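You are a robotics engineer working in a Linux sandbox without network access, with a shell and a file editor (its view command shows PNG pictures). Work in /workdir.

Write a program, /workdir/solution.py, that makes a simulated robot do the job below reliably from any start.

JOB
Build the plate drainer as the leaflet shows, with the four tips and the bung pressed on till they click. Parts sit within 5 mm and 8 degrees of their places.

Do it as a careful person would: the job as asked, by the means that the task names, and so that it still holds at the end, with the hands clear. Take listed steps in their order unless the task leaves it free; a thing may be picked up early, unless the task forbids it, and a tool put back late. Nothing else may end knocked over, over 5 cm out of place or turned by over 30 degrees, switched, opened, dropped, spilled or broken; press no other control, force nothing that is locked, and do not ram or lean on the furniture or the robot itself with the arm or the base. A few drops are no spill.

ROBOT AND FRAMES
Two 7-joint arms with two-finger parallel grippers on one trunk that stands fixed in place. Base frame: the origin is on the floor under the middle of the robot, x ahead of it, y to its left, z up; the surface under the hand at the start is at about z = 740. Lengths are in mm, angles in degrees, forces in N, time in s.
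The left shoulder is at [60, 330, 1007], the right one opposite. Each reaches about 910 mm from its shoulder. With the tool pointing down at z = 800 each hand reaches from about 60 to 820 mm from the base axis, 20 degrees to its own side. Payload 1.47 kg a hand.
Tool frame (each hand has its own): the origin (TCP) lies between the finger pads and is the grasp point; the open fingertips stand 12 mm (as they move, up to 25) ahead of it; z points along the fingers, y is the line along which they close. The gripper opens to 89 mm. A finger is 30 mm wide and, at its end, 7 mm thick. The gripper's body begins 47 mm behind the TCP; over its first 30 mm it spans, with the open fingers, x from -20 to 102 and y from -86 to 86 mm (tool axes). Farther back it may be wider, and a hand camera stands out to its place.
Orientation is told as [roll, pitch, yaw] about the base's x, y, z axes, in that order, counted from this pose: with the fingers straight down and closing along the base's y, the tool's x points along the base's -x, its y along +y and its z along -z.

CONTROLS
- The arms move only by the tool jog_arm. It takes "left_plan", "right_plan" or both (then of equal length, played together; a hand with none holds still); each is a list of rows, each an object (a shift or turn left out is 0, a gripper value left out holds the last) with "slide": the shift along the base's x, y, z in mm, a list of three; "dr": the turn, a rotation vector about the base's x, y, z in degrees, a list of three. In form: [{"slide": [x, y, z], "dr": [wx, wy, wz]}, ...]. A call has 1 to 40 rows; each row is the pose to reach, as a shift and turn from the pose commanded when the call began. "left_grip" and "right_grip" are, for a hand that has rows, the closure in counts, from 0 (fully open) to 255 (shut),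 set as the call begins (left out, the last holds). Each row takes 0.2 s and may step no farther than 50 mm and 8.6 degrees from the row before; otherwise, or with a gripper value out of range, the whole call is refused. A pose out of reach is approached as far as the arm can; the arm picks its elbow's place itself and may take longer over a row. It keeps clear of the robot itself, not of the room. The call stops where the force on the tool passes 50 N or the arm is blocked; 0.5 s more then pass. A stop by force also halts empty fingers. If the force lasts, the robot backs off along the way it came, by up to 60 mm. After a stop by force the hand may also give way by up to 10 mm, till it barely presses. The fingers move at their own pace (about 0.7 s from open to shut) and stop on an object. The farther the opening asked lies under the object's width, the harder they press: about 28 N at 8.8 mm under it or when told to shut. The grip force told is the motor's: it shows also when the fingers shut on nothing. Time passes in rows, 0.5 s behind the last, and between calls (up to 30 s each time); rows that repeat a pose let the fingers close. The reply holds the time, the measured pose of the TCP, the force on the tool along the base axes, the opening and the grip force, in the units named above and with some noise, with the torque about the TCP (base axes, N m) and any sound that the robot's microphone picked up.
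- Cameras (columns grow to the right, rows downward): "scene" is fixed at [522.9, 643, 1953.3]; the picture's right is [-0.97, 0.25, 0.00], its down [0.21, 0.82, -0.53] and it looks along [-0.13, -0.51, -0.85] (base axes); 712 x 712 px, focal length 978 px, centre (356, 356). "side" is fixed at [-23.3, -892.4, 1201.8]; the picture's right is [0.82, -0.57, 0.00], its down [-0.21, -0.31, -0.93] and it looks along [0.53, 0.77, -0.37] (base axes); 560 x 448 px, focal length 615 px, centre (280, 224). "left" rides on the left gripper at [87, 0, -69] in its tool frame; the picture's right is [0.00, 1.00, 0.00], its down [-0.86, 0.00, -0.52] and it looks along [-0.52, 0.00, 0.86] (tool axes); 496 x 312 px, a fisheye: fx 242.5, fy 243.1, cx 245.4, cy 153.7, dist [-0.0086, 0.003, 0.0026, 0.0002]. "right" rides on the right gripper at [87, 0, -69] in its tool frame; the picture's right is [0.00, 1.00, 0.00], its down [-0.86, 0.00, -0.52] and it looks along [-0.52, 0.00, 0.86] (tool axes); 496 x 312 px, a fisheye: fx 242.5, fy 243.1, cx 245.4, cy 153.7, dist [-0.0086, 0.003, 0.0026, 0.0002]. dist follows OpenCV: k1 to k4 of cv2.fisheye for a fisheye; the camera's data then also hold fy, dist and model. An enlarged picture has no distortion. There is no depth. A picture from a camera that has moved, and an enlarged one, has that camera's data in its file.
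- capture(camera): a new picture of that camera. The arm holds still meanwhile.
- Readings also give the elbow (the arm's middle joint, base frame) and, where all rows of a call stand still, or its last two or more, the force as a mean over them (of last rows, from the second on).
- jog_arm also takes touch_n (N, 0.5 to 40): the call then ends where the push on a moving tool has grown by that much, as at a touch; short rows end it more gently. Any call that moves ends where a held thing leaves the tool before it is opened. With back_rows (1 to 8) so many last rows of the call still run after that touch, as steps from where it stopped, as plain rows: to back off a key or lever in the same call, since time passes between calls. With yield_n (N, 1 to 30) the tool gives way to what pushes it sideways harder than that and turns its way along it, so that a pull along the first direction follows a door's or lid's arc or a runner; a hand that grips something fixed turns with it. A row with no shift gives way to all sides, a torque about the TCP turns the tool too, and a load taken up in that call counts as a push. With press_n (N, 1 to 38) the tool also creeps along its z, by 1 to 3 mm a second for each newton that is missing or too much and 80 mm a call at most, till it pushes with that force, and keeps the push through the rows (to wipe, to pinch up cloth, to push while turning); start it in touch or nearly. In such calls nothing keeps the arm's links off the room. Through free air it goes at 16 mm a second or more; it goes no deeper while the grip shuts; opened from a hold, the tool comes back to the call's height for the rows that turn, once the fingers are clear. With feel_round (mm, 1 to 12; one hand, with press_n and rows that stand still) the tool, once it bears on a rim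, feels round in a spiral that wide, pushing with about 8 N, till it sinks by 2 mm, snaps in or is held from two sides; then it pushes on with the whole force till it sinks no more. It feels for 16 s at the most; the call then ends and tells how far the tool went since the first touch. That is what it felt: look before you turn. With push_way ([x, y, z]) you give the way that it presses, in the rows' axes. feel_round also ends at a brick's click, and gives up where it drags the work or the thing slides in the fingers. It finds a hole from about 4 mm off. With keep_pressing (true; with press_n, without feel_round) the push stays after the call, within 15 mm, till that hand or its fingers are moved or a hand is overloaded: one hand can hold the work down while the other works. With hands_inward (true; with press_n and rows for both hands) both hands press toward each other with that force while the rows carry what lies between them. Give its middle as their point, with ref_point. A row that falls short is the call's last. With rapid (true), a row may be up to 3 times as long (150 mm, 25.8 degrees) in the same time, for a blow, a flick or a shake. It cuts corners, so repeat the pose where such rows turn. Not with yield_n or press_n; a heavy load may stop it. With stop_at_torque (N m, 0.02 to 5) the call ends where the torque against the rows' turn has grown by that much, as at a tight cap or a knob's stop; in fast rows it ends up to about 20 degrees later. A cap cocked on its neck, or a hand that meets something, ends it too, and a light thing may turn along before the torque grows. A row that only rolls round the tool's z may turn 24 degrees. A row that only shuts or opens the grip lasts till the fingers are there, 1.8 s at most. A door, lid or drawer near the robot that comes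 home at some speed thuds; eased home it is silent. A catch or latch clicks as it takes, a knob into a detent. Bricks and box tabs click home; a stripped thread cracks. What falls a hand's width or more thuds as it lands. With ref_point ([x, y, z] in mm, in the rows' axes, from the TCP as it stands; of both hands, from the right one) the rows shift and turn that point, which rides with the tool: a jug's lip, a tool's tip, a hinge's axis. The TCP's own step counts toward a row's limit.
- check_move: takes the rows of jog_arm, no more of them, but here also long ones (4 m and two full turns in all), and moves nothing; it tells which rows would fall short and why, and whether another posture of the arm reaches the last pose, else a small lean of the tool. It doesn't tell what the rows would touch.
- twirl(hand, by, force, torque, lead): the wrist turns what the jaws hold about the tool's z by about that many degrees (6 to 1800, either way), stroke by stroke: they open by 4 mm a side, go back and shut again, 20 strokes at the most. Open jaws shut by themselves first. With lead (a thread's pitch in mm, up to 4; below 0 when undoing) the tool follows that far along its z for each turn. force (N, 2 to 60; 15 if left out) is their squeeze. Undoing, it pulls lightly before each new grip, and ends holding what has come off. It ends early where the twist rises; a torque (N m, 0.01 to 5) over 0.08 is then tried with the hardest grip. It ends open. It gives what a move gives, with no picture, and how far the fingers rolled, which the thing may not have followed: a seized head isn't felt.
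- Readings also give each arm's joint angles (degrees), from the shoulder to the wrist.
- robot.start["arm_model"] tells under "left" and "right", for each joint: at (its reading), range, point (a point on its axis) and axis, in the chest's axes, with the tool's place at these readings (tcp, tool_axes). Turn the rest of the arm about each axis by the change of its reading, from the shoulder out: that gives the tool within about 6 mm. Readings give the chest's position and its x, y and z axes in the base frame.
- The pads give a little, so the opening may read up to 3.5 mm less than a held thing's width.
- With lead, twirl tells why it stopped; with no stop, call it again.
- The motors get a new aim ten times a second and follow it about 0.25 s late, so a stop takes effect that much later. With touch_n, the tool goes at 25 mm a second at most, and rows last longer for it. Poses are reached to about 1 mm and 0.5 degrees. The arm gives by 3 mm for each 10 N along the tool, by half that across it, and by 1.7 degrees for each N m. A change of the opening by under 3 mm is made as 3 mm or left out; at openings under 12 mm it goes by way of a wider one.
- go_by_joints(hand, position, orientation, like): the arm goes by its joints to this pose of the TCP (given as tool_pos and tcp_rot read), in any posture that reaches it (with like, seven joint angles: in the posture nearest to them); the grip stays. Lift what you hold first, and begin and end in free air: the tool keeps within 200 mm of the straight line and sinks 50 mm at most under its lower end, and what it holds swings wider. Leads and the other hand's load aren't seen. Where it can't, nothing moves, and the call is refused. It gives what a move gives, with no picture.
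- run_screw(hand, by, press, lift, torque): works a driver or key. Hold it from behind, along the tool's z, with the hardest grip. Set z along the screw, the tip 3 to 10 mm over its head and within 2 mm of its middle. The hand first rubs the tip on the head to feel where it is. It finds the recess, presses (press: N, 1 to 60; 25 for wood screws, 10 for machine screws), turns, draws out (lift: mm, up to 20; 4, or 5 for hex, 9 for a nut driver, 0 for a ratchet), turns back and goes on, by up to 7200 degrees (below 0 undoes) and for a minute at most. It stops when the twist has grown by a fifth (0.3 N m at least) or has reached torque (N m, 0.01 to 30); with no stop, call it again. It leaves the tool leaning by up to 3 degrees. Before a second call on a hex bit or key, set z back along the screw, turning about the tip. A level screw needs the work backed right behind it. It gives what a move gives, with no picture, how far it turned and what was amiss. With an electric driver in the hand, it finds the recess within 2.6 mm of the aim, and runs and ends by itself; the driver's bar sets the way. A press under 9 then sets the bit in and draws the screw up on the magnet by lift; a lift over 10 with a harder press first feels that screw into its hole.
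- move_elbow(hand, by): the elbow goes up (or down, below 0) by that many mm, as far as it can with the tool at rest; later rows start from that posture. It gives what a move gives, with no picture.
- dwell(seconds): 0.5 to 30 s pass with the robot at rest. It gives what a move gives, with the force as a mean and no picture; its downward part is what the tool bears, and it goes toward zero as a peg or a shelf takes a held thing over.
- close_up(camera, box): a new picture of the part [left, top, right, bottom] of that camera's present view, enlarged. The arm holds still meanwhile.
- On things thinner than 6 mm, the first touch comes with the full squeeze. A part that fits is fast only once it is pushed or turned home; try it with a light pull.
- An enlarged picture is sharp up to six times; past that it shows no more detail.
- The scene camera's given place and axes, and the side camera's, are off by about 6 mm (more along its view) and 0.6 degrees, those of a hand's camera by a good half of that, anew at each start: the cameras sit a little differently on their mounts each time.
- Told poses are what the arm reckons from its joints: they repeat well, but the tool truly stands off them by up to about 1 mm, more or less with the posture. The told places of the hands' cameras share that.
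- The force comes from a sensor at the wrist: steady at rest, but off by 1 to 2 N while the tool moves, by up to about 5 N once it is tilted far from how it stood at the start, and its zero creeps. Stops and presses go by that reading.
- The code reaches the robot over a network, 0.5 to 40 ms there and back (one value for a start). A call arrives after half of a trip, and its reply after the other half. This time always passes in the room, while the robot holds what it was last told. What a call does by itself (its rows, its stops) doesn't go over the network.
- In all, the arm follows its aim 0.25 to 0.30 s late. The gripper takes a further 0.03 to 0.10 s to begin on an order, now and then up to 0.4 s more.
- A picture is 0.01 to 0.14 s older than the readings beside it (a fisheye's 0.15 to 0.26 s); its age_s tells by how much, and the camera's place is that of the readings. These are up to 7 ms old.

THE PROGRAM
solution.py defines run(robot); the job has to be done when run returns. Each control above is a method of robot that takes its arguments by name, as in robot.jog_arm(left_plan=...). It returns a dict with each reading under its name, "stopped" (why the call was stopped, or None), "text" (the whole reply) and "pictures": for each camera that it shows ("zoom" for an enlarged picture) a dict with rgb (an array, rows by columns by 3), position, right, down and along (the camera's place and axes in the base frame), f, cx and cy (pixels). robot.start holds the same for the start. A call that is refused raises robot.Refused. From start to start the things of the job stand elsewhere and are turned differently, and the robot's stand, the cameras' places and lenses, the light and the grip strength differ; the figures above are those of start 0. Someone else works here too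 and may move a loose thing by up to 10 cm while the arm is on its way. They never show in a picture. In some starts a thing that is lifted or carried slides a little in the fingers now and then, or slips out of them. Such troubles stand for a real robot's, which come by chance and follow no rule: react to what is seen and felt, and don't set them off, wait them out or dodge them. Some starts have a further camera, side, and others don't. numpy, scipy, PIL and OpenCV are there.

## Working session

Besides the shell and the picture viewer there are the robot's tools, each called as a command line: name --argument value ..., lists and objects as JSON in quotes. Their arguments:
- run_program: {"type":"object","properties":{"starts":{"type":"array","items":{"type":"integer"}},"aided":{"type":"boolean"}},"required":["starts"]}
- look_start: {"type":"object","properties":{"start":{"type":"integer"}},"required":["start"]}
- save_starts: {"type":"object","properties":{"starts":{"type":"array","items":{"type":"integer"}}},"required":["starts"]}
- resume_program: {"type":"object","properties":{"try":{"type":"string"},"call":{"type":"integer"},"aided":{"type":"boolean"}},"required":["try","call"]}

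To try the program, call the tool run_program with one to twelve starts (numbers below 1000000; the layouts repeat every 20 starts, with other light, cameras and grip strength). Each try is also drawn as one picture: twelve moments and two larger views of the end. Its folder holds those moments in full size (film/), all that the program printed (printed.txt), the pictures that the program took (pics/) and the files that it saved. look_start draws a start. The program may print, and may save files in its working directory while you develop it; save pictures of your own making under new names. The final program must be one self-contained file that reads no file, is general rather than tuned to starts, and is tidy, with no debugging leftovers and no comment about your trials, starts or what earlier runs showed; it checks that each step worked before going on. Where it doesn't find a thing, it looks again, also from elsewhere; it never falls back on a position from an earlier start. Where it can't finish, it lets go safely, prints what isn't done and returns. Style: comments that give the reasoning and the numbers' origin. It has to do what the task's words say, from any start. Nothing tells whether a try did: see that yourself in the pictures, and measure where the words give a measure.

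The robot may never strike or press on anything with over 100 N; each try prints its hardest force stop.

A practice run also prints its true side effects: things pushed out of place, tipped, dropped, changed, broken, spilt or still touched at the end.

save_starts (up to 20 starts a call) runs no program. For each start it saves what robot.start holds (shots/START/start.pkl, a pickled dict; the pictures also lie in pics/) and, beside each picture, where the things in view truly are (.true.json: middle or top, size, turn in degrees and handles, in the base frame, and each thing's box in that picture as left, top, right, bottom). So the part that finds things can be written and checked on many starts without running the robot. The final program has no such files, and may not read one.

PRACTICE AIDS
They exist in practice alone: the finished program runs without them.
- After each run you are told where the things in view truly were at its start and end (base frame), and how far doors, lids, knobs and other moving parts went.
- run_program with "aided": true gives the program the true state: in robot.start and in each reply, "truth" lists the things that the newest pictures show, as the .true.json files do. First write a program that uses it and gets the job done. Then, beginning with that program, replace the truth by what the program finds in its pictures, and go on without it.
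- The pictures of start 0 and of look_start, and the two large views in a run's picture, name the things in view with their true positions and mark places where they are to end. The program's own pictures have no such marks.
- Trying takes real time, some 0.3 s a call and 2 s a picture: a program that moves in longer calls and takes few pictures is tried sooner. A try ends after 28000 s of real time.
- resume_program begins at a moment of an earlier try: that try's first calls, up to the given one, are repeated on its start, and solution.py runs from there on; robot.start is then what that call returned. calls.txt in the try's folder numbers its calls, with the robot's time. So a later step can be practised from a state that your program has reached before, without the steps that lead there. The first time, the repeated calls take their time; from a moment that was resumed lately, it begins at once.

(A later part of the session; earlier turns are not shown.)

```bash
cd /workdir && ls && wc -l src/*.py && cat mk.sh && cat src/p1_geom.py
```

```text
dev
final.py
mk.sh
mont.py
pics
runs
shots
solution.py
src
start0
tmp
   24 src/dbg0.py
   39 src/dbg1.py
   38 src/e_survey.py
  305 src/p1_geom.py
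   73 src/p1b_kit.py
  159 src/p2_view.py
  126 src/p2b_search.py
  119 src/p3_hand.py
  408 src/p4_job.py
 1291 total
#!/bin/sh
cd /workdir/src
cat p1_geom.py p1b_kit.py p2_view.py p2b_search.py p3_hand.py p4_job.py > ../final.py
cat ../final.py dbg0.py dbg1.py $1 > ../solution.py
cd ..; python3 -c "import solution"
"""Builds the plate drainer in the order of its leaflet.

Lengths are in mm, angles in degrees, forces in N. A pose is a 4 x 4 matrix, in the
robot's base frame unless said otherwise.
"""
import functools
import itertools
from dataclasses import dataclass

import cv2
import numpy as np
from numpy.linalg import inv, norm
from scipy.optimize import least_squares
from scipy.spatial.transform import Rotation

TABLE = 740.0


class Trouble(Exception):
    """A step did not go as it should."""


# ---------------------------------------------------------------- poses

DOWN = np.diag([1.0, -1.0, -1.0, 1.0])  # fingers down, camera on the +x side


def pose(at=(0, 0, 0), turn=(0, 0, 0)):
    """The pose with this place and rotation vector."""
    T = np.eye(4)
    T[:3, :3] = cv2.Rodrigues(np.radians(np.array(turn, float)))[0]
    T[:3, 3] = at
    return T


def flat(x, y, z, yaw=0.0):
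    return pose((x, y, z), (0, 0, yaw))


def raised(T, by):
    return flat(0, 0, by) @ T


def twist(T):
    """The inverse of pose(): place and rotation vector as six numbers."""
    return np.r_[T[:3, 3], Rotation.from_matrix(T[:3, :3]).as_rotvec(degrees=True)]


def apply(T, points):
    return np.asarray(points, float) @ T[:3, :3].T + T[:3, 3]


def wrap(angle):
    return (angle + 180) % 360 - 180


def yaw_of(T):
    """The turn about the vertical that is left when the tilt is taken out."""
    return np.degrees(np.arctan2(T[1, 0] - T[0, 1], T[0, 0] + T[1, 1]))


def tilt_of(T):
    return np.degrees(np.arccos(np.clip(T[2, 2], -1, 1)))


def tool_pose(at, heading=0.0, lean=0.0):
    """Fingers down with the camera toward `heading`, then the fingertips swung that way by `lean`."""
    return flat(*at, heading) @ DOWN @ pose(turn=(0, lean, 0))


# ---------------------------------------------------------------- shapes

class Shape:
    """Outline points to match in pictures, and solids that hide things and stand in the way.

    A row of `edges` is a point, its tangent and a radius: the outline of a round rod lies
    that far beside its axis. A row of `solids` is a middle, three half sizes and whether it
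    is a cylinder about z.
    """

    def __init__(self, spacing=4.0, opaque=True):
        self.spacing, self.opaque = spacing, opaque
        self.edges, self.solids = np.zeros((0, 7)), np.zeros((0, 7))

    def curve(self, points, tangents, radius=0.0):
        for side in (radius, -radius) if radius else (0.0,):
            rows = np.c_[points, np.broadcast_to(tangents, points.shape), np.full(len(points), side)]
            self.edges = np.vstack([self.edges, rows])

    def line(self, a, b, radius=0.0):
        a, along = np.array(a, float), np.subtract(b, a)
        n = max(2, round(norm(along) / self.spacing))
        self.curve(a + (np.arange(n)[:, None] + 0.5) / n * along, along / norm(along), radius)

    def ring(self, x, y, z, radius):
        n = max(12, round(2 * np.pi * radius / min(self.spacing, 2.5)))
        a = (np.arange(n) + 0.5) * 2 * np.pi / n
        self.curve(np.c_[x + radius * np.cos(a), y + radius * np.sin(a), z + 0 * a], np.c_[-np.sin(a), np.cos(a), 0 * a])

    def rect(self, x, y, z, half_x, half_y):
        for s in (1, -1):
            self.line((x - half_x, y + s * half_y, z), (x + half_x, y + s * half_y, z))
            self.line((x + s * half_x, y - half_y, z), (x + s * half_x, y + half_y, z))

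    def solid(self, x, y, half_x, half_y, z0, z1, is_round=False):
        self.solids = np.vstack([self.solids, (x, y, (z0 + z1) / 2, half_x, half_y, (z1 - z0) / 2, is_round)])

    def corners(self, x, y, half_x, half_y, z0, z1):
        for u, v in itertools.product((x - half_x, x + half_x), (y - half_y, y + half_y)):
            self.line((u, v, z0), (u, v, z1))

    def block(self, x, y, half_x, half_y, z0, z1):
        self.rect(x, y, z0, half_x, half_y)
        self.rect(x, y, z1, half_x, half_y)
        self.corners(x, y, half_x, half_y, z0, z1)
        self.solid(x, y, half_x, half_y, z0, z1)

    def walls(self, x, y, half_x, half_y, z0, z1, thickness):
        self.rect(x, y, z1, half_x, half_y)
        self.rect(x, y, z1, half_x - thickness, half_y - thickness)
        for s in (1, -1):
            self.solid(x + s * (half_x - thickness / 2), y, thickness / 2, half_y, z0, z1)
            self.solid(x, y + s * (half_y - thickness / 2), half_x, thickness / 2, z0, z1)

    def rod(self, x, y, radius, z0, z1):
        self.line((x, y, z0), (x, y, z1), radius)
        self.solid(x, y, radius, radius, z0, z1, True)

    def outline(self, eye):
        """The outline points as seen from `eye`, in the shape's own frame."""
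        side = np.cross(self.edges[:, 3:6], eye - self.edges[:, :3])
        return self.edges[:, :3] + self.edges[:, 6:] * side / (norm(side, axis=1, keepdims=True) + 1e-9)

    def hides(self, points, eye, grow=-0.15):
        """Which points lie behind a solid; shrunk a little, a solid does not hide its own edges."""
        half, is_round = self.solids[:, 3:6] + grow, self.solids[:, 6] > 0
        start, ray = points[:, None] - self.solids[:, :3], (eye - points)[:, None] + 1e-9
        a, b = (-half - start) / ray, (half - start) / ray
        enter, leave = np.minimum(a, b).max(2), np.maximum(a, b).min(2)
        square = (ray[..., :2] ** 2).sum(2)
        nearest = -(start[..., :2] * ray[..., :2]).sum(2) / square
        chord = nearest ** 2 + (half[:, 0] ** 2 - (start[..., :2] ** 2).sum(2)) / square
        chord = np.where(is_round, np.sqrt(np.maximum(chord, 0)), np.inf)
        enter, leave = np.maximum(enter, nearest - chord), np.minimum(leave, nearest + chord)
        return (np.maximum(enter, 0) < np.minimum(leave, 1)).any(1)

    def distance(self, points):
        """The least distance from any of the points to any solid."""
        offset = points[:, None] - self.solids[:, :3]
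        out = np.maximum(abs(offset) - self.solids[:, 3:6], 0)
        across = np.where(self.solids[:, 6] > 0, np.maximum(norm(offset[..., :2], axis=2) - self.solids[:, 3], 0),
                          norm(out[..., :2], axis=2))
        return np.hypot(across, out[..., 2]).min()

    def skin(self, step=8.0, which=slice(None)):
        """Points on the faces of the solids' bounding boxes."""
        faces = []
        for solid in np.atleast_2d(self.solids[which]):
            axes = [np.linspace(-1, 1, int(np.ceil(2 * half / step)) + 1) for half in solid[3:6]]
            grid = np.stack(np.meshgrid(*axes), -1).reshape(-1, 3)
            faces.append(solid[:3] + grid[abs(grid).max(1) == 1] * solid[3:6])
        return np.vstack(faces)


# The kit's sizes were measured in enlarged pictures from several sides. A part's origin is the
# middle of its underside. The base's x runs toward its pocket, its y toward its sockets. Nearly
# all edges have a 1 mm chamfer, so outlines are drawn that much under the true tops.
FLOOR = 7.0
STAND_FLOOR = 4.0
SOCKETS = [(x, 68.0) for x in (-132.3, -68.3, -4.3, 59.7)]
DRAIN = (124.3, 68.0)
POCKET = (116.4, -36.2)
RAIL_SEATS = [(-38.0, 2.0), (-38.0, -82.0)]
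RAIL_HOLES = [30.0 * (k - 2.5) for k in range(6)]


def base_shape():
    s = Shape()
    s.walls(0, 0, 160, 106, 0, 16.3, 4.5)
    s.solid(0, 0, 160, 106, 0, FLOOR - 1)
    for (x, y), inner, outer, top in [(at, 5.7, 9.55, 28) for at in SOCKETS] + [(DRAIN, 7.4, 12.9, 17.2)]:
        s.rod(x, y, outer, FLOOR, top)
        s.ring(x, y, top, inner)
        s.ring(x, y, top, outer)
    for (x, y), end in itertools.product(RAIL_SEATS, (-98, 98)):
        s.rod(x + end, y, 3.9, FLOOR, 22)
        s.ring(x + end, y, 22.7, 3.2)
    s.walls(*POCKET, 31.7, 51.7, 0, 18.5, 2.4)
    return s


def rail_shape():
    s = Shape()
    s.block(0, 0, 110.2, 11, 0, 21.3)
    for x, radius in [(x, 3.0) for x in RAIL_HOLES] + [(-98, 4.5), (98, 4.5)]:
        s.ring(x, 0, 21.3, radius)
    return s


def hoop_shape():
    s = Shape(3.0, opaque=False)
    a = (np.arange(40) + 0.5) * np.pi / 40
    s.curve(np.c_[42 * np.cos(a), 0 * a, 62.6 + 42 * np.sin(a)], np.c_[-np.sin(a), 0 * a, np.cos(a)], 2.4)
    for x in (-42, 42):
        s.line((x, 0, 0), (x, 0, 62.6), 2.4)
        s.ring(x, 0, 0.5, 2.4)
    s.solid(0, 0, 44.4, 2.4, 0, 107)
    return s


def bung_shape():
    s = Shape(1.5)
    s.rod(0, 0, 7.6, 1, 9.5)
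    s.rod(0, 0, 12, 9.5, 21)
    for z, radius in ((1, 7.6), (9.5, 12), (21, 12)):
        s.ring(0, 0, z, radius)
    return s


def prong_shape():
    s = Shape(2.5)
    s.rod(0, 0, 5, 0.8, 103.3)
    s.rod(0, 0, 3.45, 103.3, 113)
    for z, radius in ((0.8, 5), (103.3, 5), (113, 3.45)):
        s.ring(0, 0, z, radius)
    return s


def tip_shape():
    s = Shape(1.5)
    s.rod(0, 0, 8.2, 0.5, 15.3)
    s.solid(0, 0, 4.2, 4.2, 15.3, 18.5, True)
    for z, radius in ((0.5, 8.2), (15.3, 8.2), (18.5, 4.2)):
        s.ring(0, 0, z, radius)
    return s


def holder_shape():
    s = Shape()
    s.walls(0, 0, 47.9, 27.9, 0, 87.3, 2.7)
    s.solid(0, 0, 47.9, 27.9, 0, 3)
    s.rect(0, 0, 0, 47.9, 27.9)
    s.corners(0, 0, 47.9, 27.9, 0, 87.3)
    return s


def divider_shape():
    s = Shape(2.0)
    s.block(0, 0, 24, 1.95, 0, 101.4)
    return s


def stand_shape(half_x, half_y, top, part=None, slots=()):
    """A wooden stand; with `part`, the outlines of those that it holds are added."""
    s = Shape()
    s.block(0, 0, half_x, half_y, 0, top)
    for x, y in slots if part else ():
        s.edges = np.vstack([s.edges, part.edges[::2] + (x, y, STAND_FLOOR, 0, 0, 0, 0)])
    return s


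def leaflet_shape():
    """An A3 card that leans back by 30 degrees from its lower edge, with its prop behind it."""
    s = Shape(8.0, opaque=False)
    s.line((0, -214, 1), (0, 214, 1))
    for y in (-214, 214):
        s.line((0, y, 1), (150, y, 260))
        s.line((1, y, 1), (40, y, 1))
    for x in np.arange(0, 150, 7.5):
        s.solid((x + 180) / 2, 0, (180 - x) / 2, 214, 0, 1.73 * x + 8)
    return s


def fingertip(opening):
    """How far the fingertips stand ahead of the TCP: the linkage swings them back as it opens."""
    return np.interp(opening, (0, 16, 36.8, 58, 72, 88.8), (25.0, 25.7, 25.05, 21.9, 18.4, 12.76))


def gripper_shape(opening):
    """The hand in its tool frame: edges of the fingers that its camera sees, and all its bulk."""
    s = Shape(1.5)
    tip, pad = fingertip(opening), opening / 2 + np.interp(opening, (36.8, 88.8), (0.26, 0.53))
    for side in (1, -1):
        s.line((-10, side * pad, tip - 0.65), (10, side * pad, tip - 0.65))
        s.line((-15.45, side * pad, tip - 30), (-15.45, side * pad, tip - 6))
        s.line((15.45, side * (pad + 7.03), tip - 12), (15.45, side * (pad + 7.03), tip - 5))
        s.line((14.35, side * (pad + 2.6), tip - 0.68), (14.35, side * (pad + 6.2), tip - 0.68))
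        s.line((7.26, side * (pad + 14.1), tip - 26), (7.26, side * (pad + 14.1), tip - 12.5))
        s.solid(0, side * (pad + 3.5), 15.5, 3.5, tip - 36, tip)
        s.solid(0, side * (pad + 7), 8, 7.2, tip - 50, tip - 11)
        s.solid(0, side * (pad + 12), 18, 12, tip - 50, tip - 33)
        s.solid(0, side * (pad + 21), 18, 21, -75, tip - 45)
    s.solid(0, 0, 24, 50, -90, -47)
    s.solid(0, 0, 40, 50, -200, -90)
    s.solid(-48, 0, 18, 22, -135, -78)
    return s


@functools.cache
def hand_bulk(opening):
    """Points on the hand's surface, with the camera and its strut, in the tool frame."""
    s = gripper_shape(opening)
    s.solid(93, 0, 21, 18, -105, -52)
    s.solid(58, 0, 18, 10, -150, -95)
    return s.skin()
```

```bash
cd /workdir && cat src/p1b_kit.py src/p2_view.py
```

```text
# ---------------------------------------------------------------- the kit

@dataclass
class Look:
    """How to search for a thing: by its top edges at `height` (with this share of the score) and its colour.

    `merit` lies between what the thing scores and what its best look-alike does.
    """
    shape: Shape
    height: float
    colour: str
    edge_share: float
    merit: float
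    yaws: range = range(1)


@dataclass
class Grasp:
    tool: np.ndarray  # the tool's pose in the part's frame
    width: float
    opening: float  # before shutting and after letting go
    cost: float


@dataclass(eq=False)
class Kind:
    name: str
    shape: Shape
    look: Look = None
    turns: int = 2  # so many turns about z leave it the same; 24 stands for round
    grasps: tuple = ()
    presses: tuple = ()  # forces to try, one after the other, till it clicks


def grasps(width, slack, height, leans, places=((0, 0),), cost=0.0):
    """Grasps with the fingertips at `height`, at (x, heading) on the part. Leaning out adds up to 120 mm of reach."""
    found = []
    for (x, heading), lean in itertools.product(places, leans):
        z = max(height, 2.5 + 15.5 * np.sin(np.radians(lean)))  # a leaning finger's corner hangs lower
        tool = tool_pose((x, 0, z), heading, lean) @ pose((0, 0, -fingertip(width)))
        found.append(Grasp(tool, width, width + slack, cost + (lean / 15) ** 2 + abs(x) / 25))
    return found


def standing(name, shape, *look, **more):
    return Kind(name, shape, Look(shape, *look), **more)


LEAFLET = standing('leaflet', leaflet_shape(), 1, 'grey', 0.3, 1.15, range(-40, 41, 2))
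BASE = standing('base', base_shape(), 16.3, 'grey', 0.7, 1.35, range(0, 360, 3))
RAIL = standing('rail', rail_shape(), 21.3, 'wood', 0.5, 1.35, range(0, 180, 2),
                grasps=grasps(22, 12, 13, (0,), [(x, 0) for x in (0, -30, 30)]))
HOOP = Kind('hoop', hoop_shape(), grasps=grasps(4.8, 12, 89, (0, 15, 30)))
BUNG = standing('bung', bung_shape(), 21, 'dark', 0.3, 1.15, turns=24, grasps=grasps(24, 13, 12, (0, 15)), presses=(24, 30, 36))
PRONG = Kind('prong', prong_shape(), turns=24, grasps=grasps(10, 13, 80, (0, 12, 24, 34)))
TIP = standing('tip', tip_shape(), 15.3, 'teal', 0.1, 0.9, turns=24, grasps=grasps(16.8, 12, 4, (0, 12, 24, 32)), presses=(15, 21, 28))
HOLDER = standing('holder', holder_shape(), 87.3, 'teal', 0.6, 1.2, range(0, 180, 4),
                  grasps=grasps(56, 12, 70, (0, 15, 30), [(x, 0) for x in (0, -25, 25)])
                  + grasps(3, 14, 70, (0, 15, 30), [(-46.5, 90), (46.5, 90)], cost=1.0))
DIVIDER = Kind('divider', divider_shape(), grasps=grasps(4, 12, 88, (0, 15, 28)))


def stand(part, size, slots, *look):
    """A stand's kind, the kind of its parts and their places. It is searched for with the parts in it."""
    look = Look(stand_shape(*size, part.shape, slots), *look, range(0, 180, 3))
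    return Kind(part.name + ' stand', stand_shape(*size), look), part, slots


STANDS = [stand(HOOP, (56, 100, 27), [(0, 34 * (k - 2.5)) for k in range(6)], 27, 'wood', 0.5, 1.2),
          stand(PRONG, (20, 90, 24.7), [(0, 44 * (k - 1.5)) for k in range(4)], 24.7, 'wood', 0.6, 1.2),
          stand(DIVIDER, (32, 30, 22.4), [(0, -18), (0, 18)], 105, 'grey', 0.75, 1.1)]


# ---------------------------------------------------------------- pictures

class View:
    """One picture of a hand camera, with the hand as it stood."""

    def __init__(self, hand, picture):
        self.hand, self.tool, self.gripper = hand, hand.pose, gripper_shape(hand.opening)
        self.rgb, self.dist = picture['rgb'], picture.get('dist')
        self.focal = np.array([picture['f'], picture.get('fy', picture['f'])])
        self.centre = np.array([picture['cx'], picture['cy']]) - 0.5  # told with pixel middles at 0.5
        self.size = np.array(self.rgb.shape[1::-1])
        self.slopes = None

    @property
    def camera(self):
        return self.tool @ self.hand.mount

    def project(self, points):
        q = apply(inv(self.camera), points)
        if self.dist is None:
            return self.centre + self.focal * q[..., :2] / np.maximum(q[..., 2:], 1)
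        r = norm(q[..., :2], axis=-1, keepdims=True) + 1e-9
        angle = np.arctan2(r, q[..., 2:])
        return self.centre + self.focal * q[..., :2] / r * angle * np.polyval([*self.dist[::-1], 1], angle ** 2)

    def inside(self, pixels):
        """The fisheye's picture is black beyond a circle as wide as the frame."""
        framed = ((pixels > 3) & (pixels < self.size - 4)).all(-1)
        return framed if self.dist is None else framed & (norm(pixels - self.centre, axis=-1) < 0.49 * self.size[0])

    def behind_fingers(self, points):
        back = inv(self.tool)
        return self.gripper.hides(apply(back, points), self.hand.mount[:3, 3], grow=0.8)

    def profiles(self, pixels, normals, offsets):
        """Along each normal: how steep the picture is, and how much that looks like this edge (up to 1)."""
        if self.slopes is None:
            self.slopes = slopes_of(self.rgb)
        dx, dy, noise = self.slopes
        tangents = normals[:, ::-1] * (-1, 1)
        gx = gy = 0
        for beside in (-1.5, 0, 1.5):
            at = ((pixels + beside * tangents)[:, None] + offsets[:, None] * normals[:, None]).astype(np.float32)
            gx, gy = gx + cv2.remap(dx, at, None, cv2.INTER_LINEAR) / 3, gy + cv2.remap(dy, at, None, cv2.INTER_LINEAR) / 3
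        nx, ny = normals[:, 0, None, None], normals[:, 1, None, None]
        across, along = ((gx * nx + gy * ny) ** 2).sum(2), ((gy * nx - gx * ny) ** 2).sum(2)
        return np.sqrt(across), np.maximum(across - 2 * along, 0) / (across + along + noise ** 2)


def slopes_of(rgb):
    """Gradients of brightness and two colour differences, and the size that mere grain gives them."""
    mix = np.float32([[1 / 3, 1 / 3, 1 / 3], [0.7, 0, -0.7], [-0.5, 1, -0.5]])
    smooth = cv2.GaussianBlur(cv2.transform(rgb.astype(np.float32), mix), (0, 0), 0.7)
    dx, dy = (cv2.Sobel(smooth, cv2.CV_32F, k, 1 - k, scale=1 / 8) for k in (1, 0))
    return dx, dy, 0.5 + 1.5 * np.median(np.sqrt((dx ** 2 + dy ** 2).sum(2))[::3, ::3])


class Outline:
    """What one view should show of a shape: pixels, normals, and how a change of pose shifts them."""

    def __init__(self, view, shape, T, axes, others):
        eye = view.camera[:3, 3]
        own_eye = apply(inv(T), eye)
        own = shape.outline(own_eye)
        points = apply(T, own)
        pixels = view.project(points)
        keep = np.flatnonzero(view.inside(pixels))
        if shape is not view.gripper:
            keep = keep[~view.behind_fingers(points[keep])]
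            for other, where in [(shape, T), *others]:
                if other.opaque:
                    back = inv(where)
                    keep = keep[~other.hides(apply(back, points[keep]), apply(back, eye))]
        points, pixels = points[keep], pixels[keep]
        slope = np.stack([view.project(points + 0.1 * axis) - pixels for axis in np.eye(3)], 2) / 0.1
        tangents = np.einsum('nij,nj->ni', slope, shape.edges[keep, 3:6] @ T[:3, :3].T)
        normals = tangents[:, ::-1] * (-1, 1) / (norm(tangents, axis=1, keepdims=True) + 1e-9)
        push = np.einsum('ni,nij->nj', normals, slope)
        scale = norm(push, axis=1)
        keep = norm(tangents, axis=1) > 0.2 * scale  # an edge seen end on has no direction
        moment = np.radians(np.cross(points - axes[:3, 3], push))
        self.view, self.pixels, self.normals, self.scale = view, pixels[keep], normals[keep], scale[keep]
        self.shifts = np.c_[push @ axes[:3, :3], moment @ axes[:3, :3]][keep]

    def nearest_edges(self, reach):
        """Pixels from each point to the best edge within `reach` mm of it, and how clear that edge is."""
        limit = np.maximum(reach * self.scale, 1.5)[:, None]
        offsets = np.arange(-np.ceil(limit.max()) - 1, np.ceil(limit.max()) + 1.1, 0.5)
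        steep, likeness = self.view.profiles(self.pixels, self.normals, offsets)
        a, b, c, offsets = steep[:, :-2], steep[:, 1:-1], steep[:, 2:], offsets[1:-1]
        likeness = likeness[:, 1:-1] * ((b >= a) & (b > c) & (abs(offsets) < 1.4 * limit))
        best = np.arange(len(b)), (likeness * np.sqrt(b) * np.exp(-(offsets / limit) ** 2)).argmax(1)
        between = 0.25 * (a - c)[best] / np.minimum((a - 2 * b + c)[best], -1e-6)
        return offsets[best[1]] + np.clip(between, -0.25, 0.25), likeness[best]


class Fit:
    """The pose near `T` at which a shape matches the views best.

    `play` is how far it may be off (one standard deviation): shifts along and turns about `axes`.
    `support` is the share of the expected outline that is really there, and `information` the
    inverse covariance that the pictures alone give.
    """

    def __init__(self, shape, T, views, play, axes=None, others=()):
        self.axes = T @ pose(shape.edges[:, :3].mean(0)) if axes is None else axes
        self.shape, self.first, self.views, self.others = shape, T, views, others
        self.play, self.change = np.maximum(play, 1e-3), np.zeros(6)
        self.support, self.seen, self.information = 0.0, 0, np.zeros((6, 6))
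        self.sample()
        for reach in (1.6, 1.1, 0.8, 0.7):
            self.refine(reach)

    @property
    def pose(self):
        return self.axes @ pose(self.change[:3], self.change[3:]) @ inv(self.axes) @ self.first

    def outlines(self):
        T, axes = self.pose, self.axes @ pose(self.change[:3])
        found = [Outline(view, self.shape, T, axes, self.others) for view in self.views]
        return [outline for outline in found if len(outline.pixels) > 3]

    def sample(self):
        """Try poses all over the play, so that refining does not settle on a neighbouring edge."""
        tables = []
        for o in self.outlines():
            span = int(min(3 * norm(o.shifts * self.play, axis=1).max(), 150)) + 3
            few = slice(None, None, 1 + len(o.pixels) // 400)
            likeness = o.view.profiles(o.pixels[few], o.normals[few], np.arange(-span, span + 1.0))[1]
            tables.append((likeness, o.shifts[few], span, np.median(o.scale)))
        random = np.random.default_rng(0)
        for spread, blur in ((1.2, 0.8), (0.5, 0.5), (0.2, 0.3)) if tables else ():
            tries = np.vstack([self.change, self.change + spread * self.play * random.normal(size=(2500, 6))])
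            score = []
            for likeness, shifts, span, scale in tables:
                smooth = cv2.GaussianBlur(likeness, (0, 1), max(blur * scale, 0.7))
                columns = np.clip(np.rint(tries @ shifts.T).astype(int) + span, 0, 2 * span)
                score.append(smooth[np.arange(len(shifts)), columns])
            self.change = tries[(np.hstack(score).mean(1) - 0.003 * ((tries / self.play) ** 2).sum(1)).argmax()]

    def refine(self, reach):
        outlines = self.outlines()
        if not outlines:
            return
        offset, clear = map(np.concatenate, zip(*(o.nearest_edges(reach) for o in outlines)))
        shifts, scale = np.vstack([o.shifts for o in outlines]), np.concatenate([o.scale for o in outlines])
        # Neighbouring points share their errors (chamfers, blur), so each counts as good to 0.6 mm only.
        trust = clear / (1 + (0.6 * scale) ** 2)
        step = np.zeros(6)
        for _ in range(6):
            miss = (offset - shifts @ step) / np.maximum(0.35 * reach * scale, 0.5)
            weighted = shifts.T * trust / (1 + miss ** 2)
            self.information = weighted @ shifts
            step = np.linalg.solve(self.information + np.diag(self.play ** -2.0),
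                                   weighted @ offset - self.change / self.play ** 2)
        self.change = self.change + step
        self.seen, self.support = len(clear), np.mean(clear / (1 + (miss / 2.5) ** 4))
```

```bash
cd /workdir && cat src/p2b_search.py src/p3_hand.py
```

```text
# ---------------------------------------------------------------- searching the table

CELL = 2.5  # about one pixel of a wide picture at the table's far corners
GRID = np.stack(np.meshgrid(np.arange(110, 950, CELL), np.arange(-640, 660, CELL)), -1)


def ramp(value, low, high):
    return np.clip((value - low) / (high - low), 0, 1)


def colour_shares(rgb, grey):
    """How much each pixel, taken relative to the base's grey, is of each colour (0 to 1).

    The limits lie between what the kit and the table show under all lights: the table has the
    stands' hue at half their brightness, and the blue bench is a paler teal than the tips.
    """
    rgb = (rgb + np.float32(4)) / np.float32(grey)
    red, blue, light = np.log(rgb[..., 0] / rgb[..., 1]), np.log(rgb[..., 2] / rgb[..., 1]), rgb.mean(2)
    neutral = ramp(abs(red) + abs(blue), 0.42, 0.22)
    return {'teal': ramp(red, -0.2, -0.45) * ramp(abs(blue), 0.35, 0.2),
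            'wood': ramp(red - blue, 0.25, 0.4) * ramp(light, 0.55, 0.8),
            'table': ramp(red - blue, 0.15, 0.3) * ramp(red - blue, 0.95, 0.75) * ramp(light, 0.85, 0.65),
            'grey': neutral * ramp(red, -0.2, -0.1) * ramp(light, 0.35, 0.55),
            'dark': neutral * ramp(light, 0.55, 0.35)}


def overhead(views, look, others):
    """The level plane at a thing's height, drawn from all views.

    Its layers are the edges' direction (doubled angle, two layers), the thing's colour and the table's.
    """
    points = np.dstack([GRID, np.full(GRID.shape[:2], TABLE + look.height)])
    tall = [apply(T, shape.edges[:, :3]) for shape, T in others]
    tall = [outline for outline in tall if outline[:, 2].max() > TABLE + look.height + 40]
    total, weights = 0, 0
    for view in views:
        rows, columns = np.indices(view.size[::-1])
        clear = view.inside(np.dstack([columns, rows])).astype(np.uint8)
        fingers = [apply(view.tool, view.gripper.skin(which=k)) for k in range(9)]
        for outline in tall + fingers:
            cv2.fillConvexPoly(clear, cv2.convexHull(view.project(outline).astype(np.int32)), 0)
        pixels, ray = view.project(points).astype(np.float32), view.camera[:3, 3] - points
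        weight = (ray[..., 2] / norm(ray, axis=2)) ** 3  # steep looks count most
        weight *= cv2.remap(cv2.erode(clear, None), pixels, None, cv2.INTER_NEAREST)
        rgb = cv2.remap(view.rgb, pixels, None, cv2.INTER_LINEAR, borderMode=cv2.BORDER_REPLICATE)
        dx, dy, _ = slopes_of(rgb)
        energy, colours = (dx ** 2 + dy ** 2).sum(2) + 9, colour_shares(rgb, view.hand.grey)
        layers = [(dx ** 2 - dy ** 2).sum(2) / energy, (2 * dx * dy).sum(2) / energy, colours[look.colour], colours['table']]
        total, weights = total + np.dstack(layers) * weight[..., None], weights + weight
    return np.float32(total / (weights[..., None] + 0.02))


def stencil(look, yaw):
    """What `overhead` shows of a thing: its level top edges, its colour inside them and the table round about."""
    edges = look.shape.edges[(abs(look.shape.edges[:, 2] - look.height) < 3) & (abs(look.shape.edges[:, 5]) < 0.1)]
    radius = norm(edges[:, :2], axis=1).max()
    half, turn = int(radius / CELL) + 8, flat(0, 0, 0, yaw)
    cells = np.rint(apply(turn, edges[:, :3])[:, :2] / CELL + half).astype(np.int32)
    tangents = apply(turn, edges[:, 3:6])
    layers = np.zeros((2 * half + 1, 2 * half + 1, 4), np.float32)
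    angle = 2 * np.arctan2(tangents[:, 0], -tangents[:, 1])
    for k, part in enumerate((np.cos(angle), np.sin(angle))):
        np.add.at(layers[..., k], (cells[:, 1], cells[:, 0]), look.edge_share * part / len(edges))
    inner = cv2.fillConvexPoly(np.zeros(layers.shape[:2], np.uint8), cv2.convexHull(cells), 1)
    away = cv2.distanceTransform(1 - inner, cv2.DIST_L2, 5)
    around = (away > 3) & (away < 7)
    alone = 2.0 if radius < 20 else 0.7  # else the corner of a big thing passes for a small one
    layers[..., 2] = (1 - look.edge_share) * (inner / inner.sum() - alone * around / around.sum())
    layers[..., 3] = 0.25 * around / around.sum()
    return cv2.GaussianBlur(layers, (0, 0), 0.6), half


def search(look, views, count, others):
    """The `count` best (merit, fit) for a thing resting on the table, away from the other (shape, pose)."""
    layers = overhead(views, look, others)
    best, best_yaw = np.zeros(GRID.shape[:2], np.float32), np.zeros(GRID.shape[:2])
    for yaw in look.yaws:
        pattern, half = stencil(look, yaw)
        score = cv2.matchTemplate(cv2.copyMakeBorder(layers, *[half] * 4, cv2.BORDER_CONSTANT), pattern, cv2.TM_CCORR)
        best_yaw[score > best] = yaw
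        best = np.maximum(best, score)
    for shape, T in others:
        cells = (apply(T, shape.edges[:, :3])[:, :2] - GRID[0, 0]) / CELL
        cv2.fillConvexPoly(best, cv2.convexHull(np.rint(cells).astype(np.int32)), 0)
    found = []
    for _ in range(count + 5):
        cell = np.unravel_index(best.argmax(), best.shape)
        play = (2, 2, 0.5, 0, 0, 1.5 * (len(look.yaws) > 1))
        fit = Fit(look.shape, flat(*GRID[cell], TABLE, best_yaw[cell]), views, play, others=others)
        found.append((best[cell] + fit.support, fit))
        best[norm(GRID - GRID[cell], axis=2) < (18 if len(look.yaws) == 1 else 32)] = 0
    chosen = []
    for merit, fit in sorted(found, key=lambda entry: -entry[0]):
        middle = apply(fit.pose, [look.shape.solids[0, :3]])
        if all(look.shape.distance(apply(inv(other.pose), middle)) > 8 for _, other in chosen):
            chosen.append((merit, fit))
    return chosen[:count]


def calibrate(hand, base, sights, finger_views):
    """Correct the camera's mount from looks at the base from several sides and at the fingers.

    Returns the base's pose and whether all looks agree.
    """
    # Each look tells its shape's pose in the camera's frame. The arm truly stands off its told pose
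    # by some 0.4 mm and 0.06 degrees from posture to posture; the fingers ride with the camera.
    looks = [(Fit(BASE.shape, base, views, (4, 4, 4, 0.6, 0.6, 1)), (0.4,) * 3 + (0.06,) * 3) for views in sights]
    looks += [(Fit(views[0].gripper, views[0].tool, views, (1, 1, 1, 0.3, 0.3, 0.3)), (0.1,) * 6) for views in finger_views]
    told, seen = hand.mount, []
    for fit, slack in looks:
        covariance = inv(fit.information + 1e-4 * np.eye(6)) + np.diag(np.square(slack))
        seen.append((fit, fit.pose, np.linalg.cholesky(inv(covariance)).T))

    def misfits(x):
        mount, out = told @ pose(x[:3], x[3:6]), []
        for fit, T, whiten in seen:
            tool = fit.views[0].tool
            expected = base @ pose(x[6:9], x[9:]) if fit.shape is BASE.shape else tool
            out.append(whiten @ twist(inv(fit.axes) @ tool @ told @ inv(tool @ mount) @ expected @ inv(T) @ fit.axes))
        return np.r_[np.concatenate(out), x / (6, 6, 6, 0.7, 0.7, 0.7, 10, 10, 2, 0.1, 0.1, 3)]

    result = least_squares(misfits, np.zeros(12), loss='soft_l1', f_scale=2)
    hand.mount = told @ pose(result.x[:3], result.x[3:6])
    return base @ pose(result.x[6:9], result.x[9:]), abs(result.fun).max() < 6 and min(fit.support for fit, _ in looks) > 0.6


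# ---------------------------------------------------------------- the arms

class Hand:
    """One arm with its gripper and camera. `state` holds the newest readings and is shared by both."""

    def __init__(self, robot, name, state):
        self.robot, self.name, self.state = robot, name, state
        model = robot.start['arm_model'][name]
        self.shoulder = np.add(state['chest position'], model['point'][0])
        self.side = 1 if name == 'left' else -1
        self.roll_sign = -np.sign(np.dot(model['axis'][6], model['tool_axes'][2]))
        picture = robot.start['pictures'].get(name) or robot.capture(camera=name)['pictures'][name]
        camera = pose(picture['position'])
        camera[:3, :3] = Rotation.from_matrix(np.transpose([picture[k] for k in ('right', 'down', 'along')])).as_matrix()
        self.mount, self.lens, self.aim = inv(self.pose) @ camera, picture, self.pose
        self.grey = np.array([168, 174, 190])  # how the base's floor shows, till it has been measured

    @property
    def pose(self):
        T = pose(self.state[self.name + '_tool_pos'])
        T[:3, :3] = Rotation.from_euler('xyz', self.state[self.name + '_tcp_rot'], degrees=True).as_matrix() * (-1, 1, -1)
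        return T

    @property
    def opening(self):
        return self.state[self.name + '_opening']

    @property
    def force(self):
        return np.array(self.state[self.name + '_ft_force'])

    def bearing(self, T):
        return np.degrees(np.arctan2(T[1, 3] - self.shoulder[1], T[0, 3] - self.shoulder[0]))

    def roll(self, T):
        """About what the last joint must turn: it is at mid range with the camera away from the shoulder."""
        return wrap(yaw_of(T @ DOWN) - self.bearing(T))

    def stretch(self, T):
        """Shoulder to wrist. By the arm model the wrist is 247 mm behind the TCP and 76 mm off the tool's axis."""
        x, y, z = apply(inv(T), self.shoulder)
        return np.hypot(np.hypot(x, y) - 76, z + 247)

    def effort(self, T):
        """A cost that grows toward the ends of the arm's reach (139 to 649 mm to the wrist) and of the wrist's roll."""
        stretch, roll, tilt = self.stretch(T), abs(self.roll(T)), tilt_of(T @ DOWN)
        if not 220 < stretch < 636 or roll > 150 or tilt > 62:
            return np.inf
        return (max(stretch - 560, 0) / 35) ** 2 + (max(330 - stretch, 0) / 45) ** 2 + (roll / 105) ** 4

    def within_reach(self, T):
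        """The pose, drawn toward the shoulder as far as need be."""
        T = T.copy()
        for _ in range(60):
            if self.stretch(T) > 628:
                T[:2, 3] += 0.015 * (self.shoulder - T[:3, 3])[:2]
        return T

    def play(self, rows, opening=None, **options):
        """One jog through these tool poses. Returns why it stopped, or None."""
        plan = [{'slide': (T[:3, 3] - self.aim[:3, 3]).tolist(), 'dr': twist(T @ inv(self.aim))[3:].tolist()} for T in rows]
        options[self.name + '_plan'] = plan
        if opening is not None:
            options[self.name + '_grip'] = int(np.clip(round(255 * (1 - opening / 89.3)), 0, 255))
        self.state.update(self.robot.jog_arm(**options))
        # Rows count from the commanded pose, which is not told. Joint friction keeps the tool up to
        # 0.5 mm off it, either way; taking over half of each miss corrects that without hunting.
        miss = twist(inv(rows[-1]) @ self.pose)
        astray = self.state['stopped'] or 'press_n' in options or norm(miss) > 2.5
        self.aim = self.pose if astray else rows[-1] @ pose(miss[:3] / 2, miss[3:] / 2)
        return self.state['stopped']

    def route(self, start, goal, step, heading):
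        """Rows on a straight line from `start`, whose heading is told unwrapped, and the heading they end at."""
        ends = []
        for T, yaw in ((start, heading), (goal, self.bearing(goal) + self.roll(goal))):
            ends.append(np.r_[T[:3, 3], twist(flat(0, 0, 0, -yaw) @ T @ DOWN)[3:], yaw])
        way = ends[1] - ends[0]
        n = int(np.ceil(max(norm(way[:3]) / step, norm(way[3:]) / 8, 1)))
        steps = ends[0] + np.arange(1, n + 1)[:, None] / n * way
        return [flat(*s[:3], s[6]) @ pose(turn=s[3:6]) @ DOWN for s in steps], ends[1][6]

    def rows(self, goals, step):
        """Through the goals in straight lines, the wrist turning the way that its range allows."""
        near = self.bearing(self.aim) + self.roll_sign * self.state[self.name + '_joint angles'][6]
        rows, heading = [self.aim], near + wrap(yaw_of(self.aim @ DOWN) - near)
        for goal in goals:
            leg, heading = self.route(rows[-1], goal, step, heading)
            rows += leg + [goal]  # the arm lags: a repeated row keeps the corner
        return rows[1:]

    def move(self, *goals, step=45.0, opening=None, **options):
        rows = self.rows(goals, step)
        for k in range(0, len(rows), 21):  # 21 rows turn by less than 180 degrees
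            if self.play(rows[k:k + 21], opening, **options):
                return self.state['stopped']
        return None

    def travel(self, *goals, **options):
        """A move through free air, which has to arrive."""
        stopped = self.move(*goals, **options)
        if stopped or norm(self.pose[:3, 3] - goals[-1][:3, 3]) > 6:
            raise Trouble(f'the {self.name} hand did not arrive ({stopped or "out of reach"})')

    def grip(self, opening):
        self.play([self.aim] * 2, opening)

    def look(self, points=None):
        """A wide picture, or one enlarged (six times at most) to just hold these points."""
        if points is None:
            return View(self, self.robot.capture(camera=self.name)['pictures'][self.name])
        wide = View(self, self.lens)
        pixels = np.clip(wide.project(points), 0, wide.size)
        half = np.clip(np.ptp(pixels, axis=0).max() / 2 + 12, wide.size[0] / 12, wide.size[1] / 2)
        middle = np.clip((pixels.min(0) + pixels.max(0)) / 2, half, wide.size - half)
        box = [int(v) for v in (*(middle - half), *(middle + half))]
        return View(self, self.robot.close_up(camera=self.name, box=box)['pictures']['zoom'])
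```

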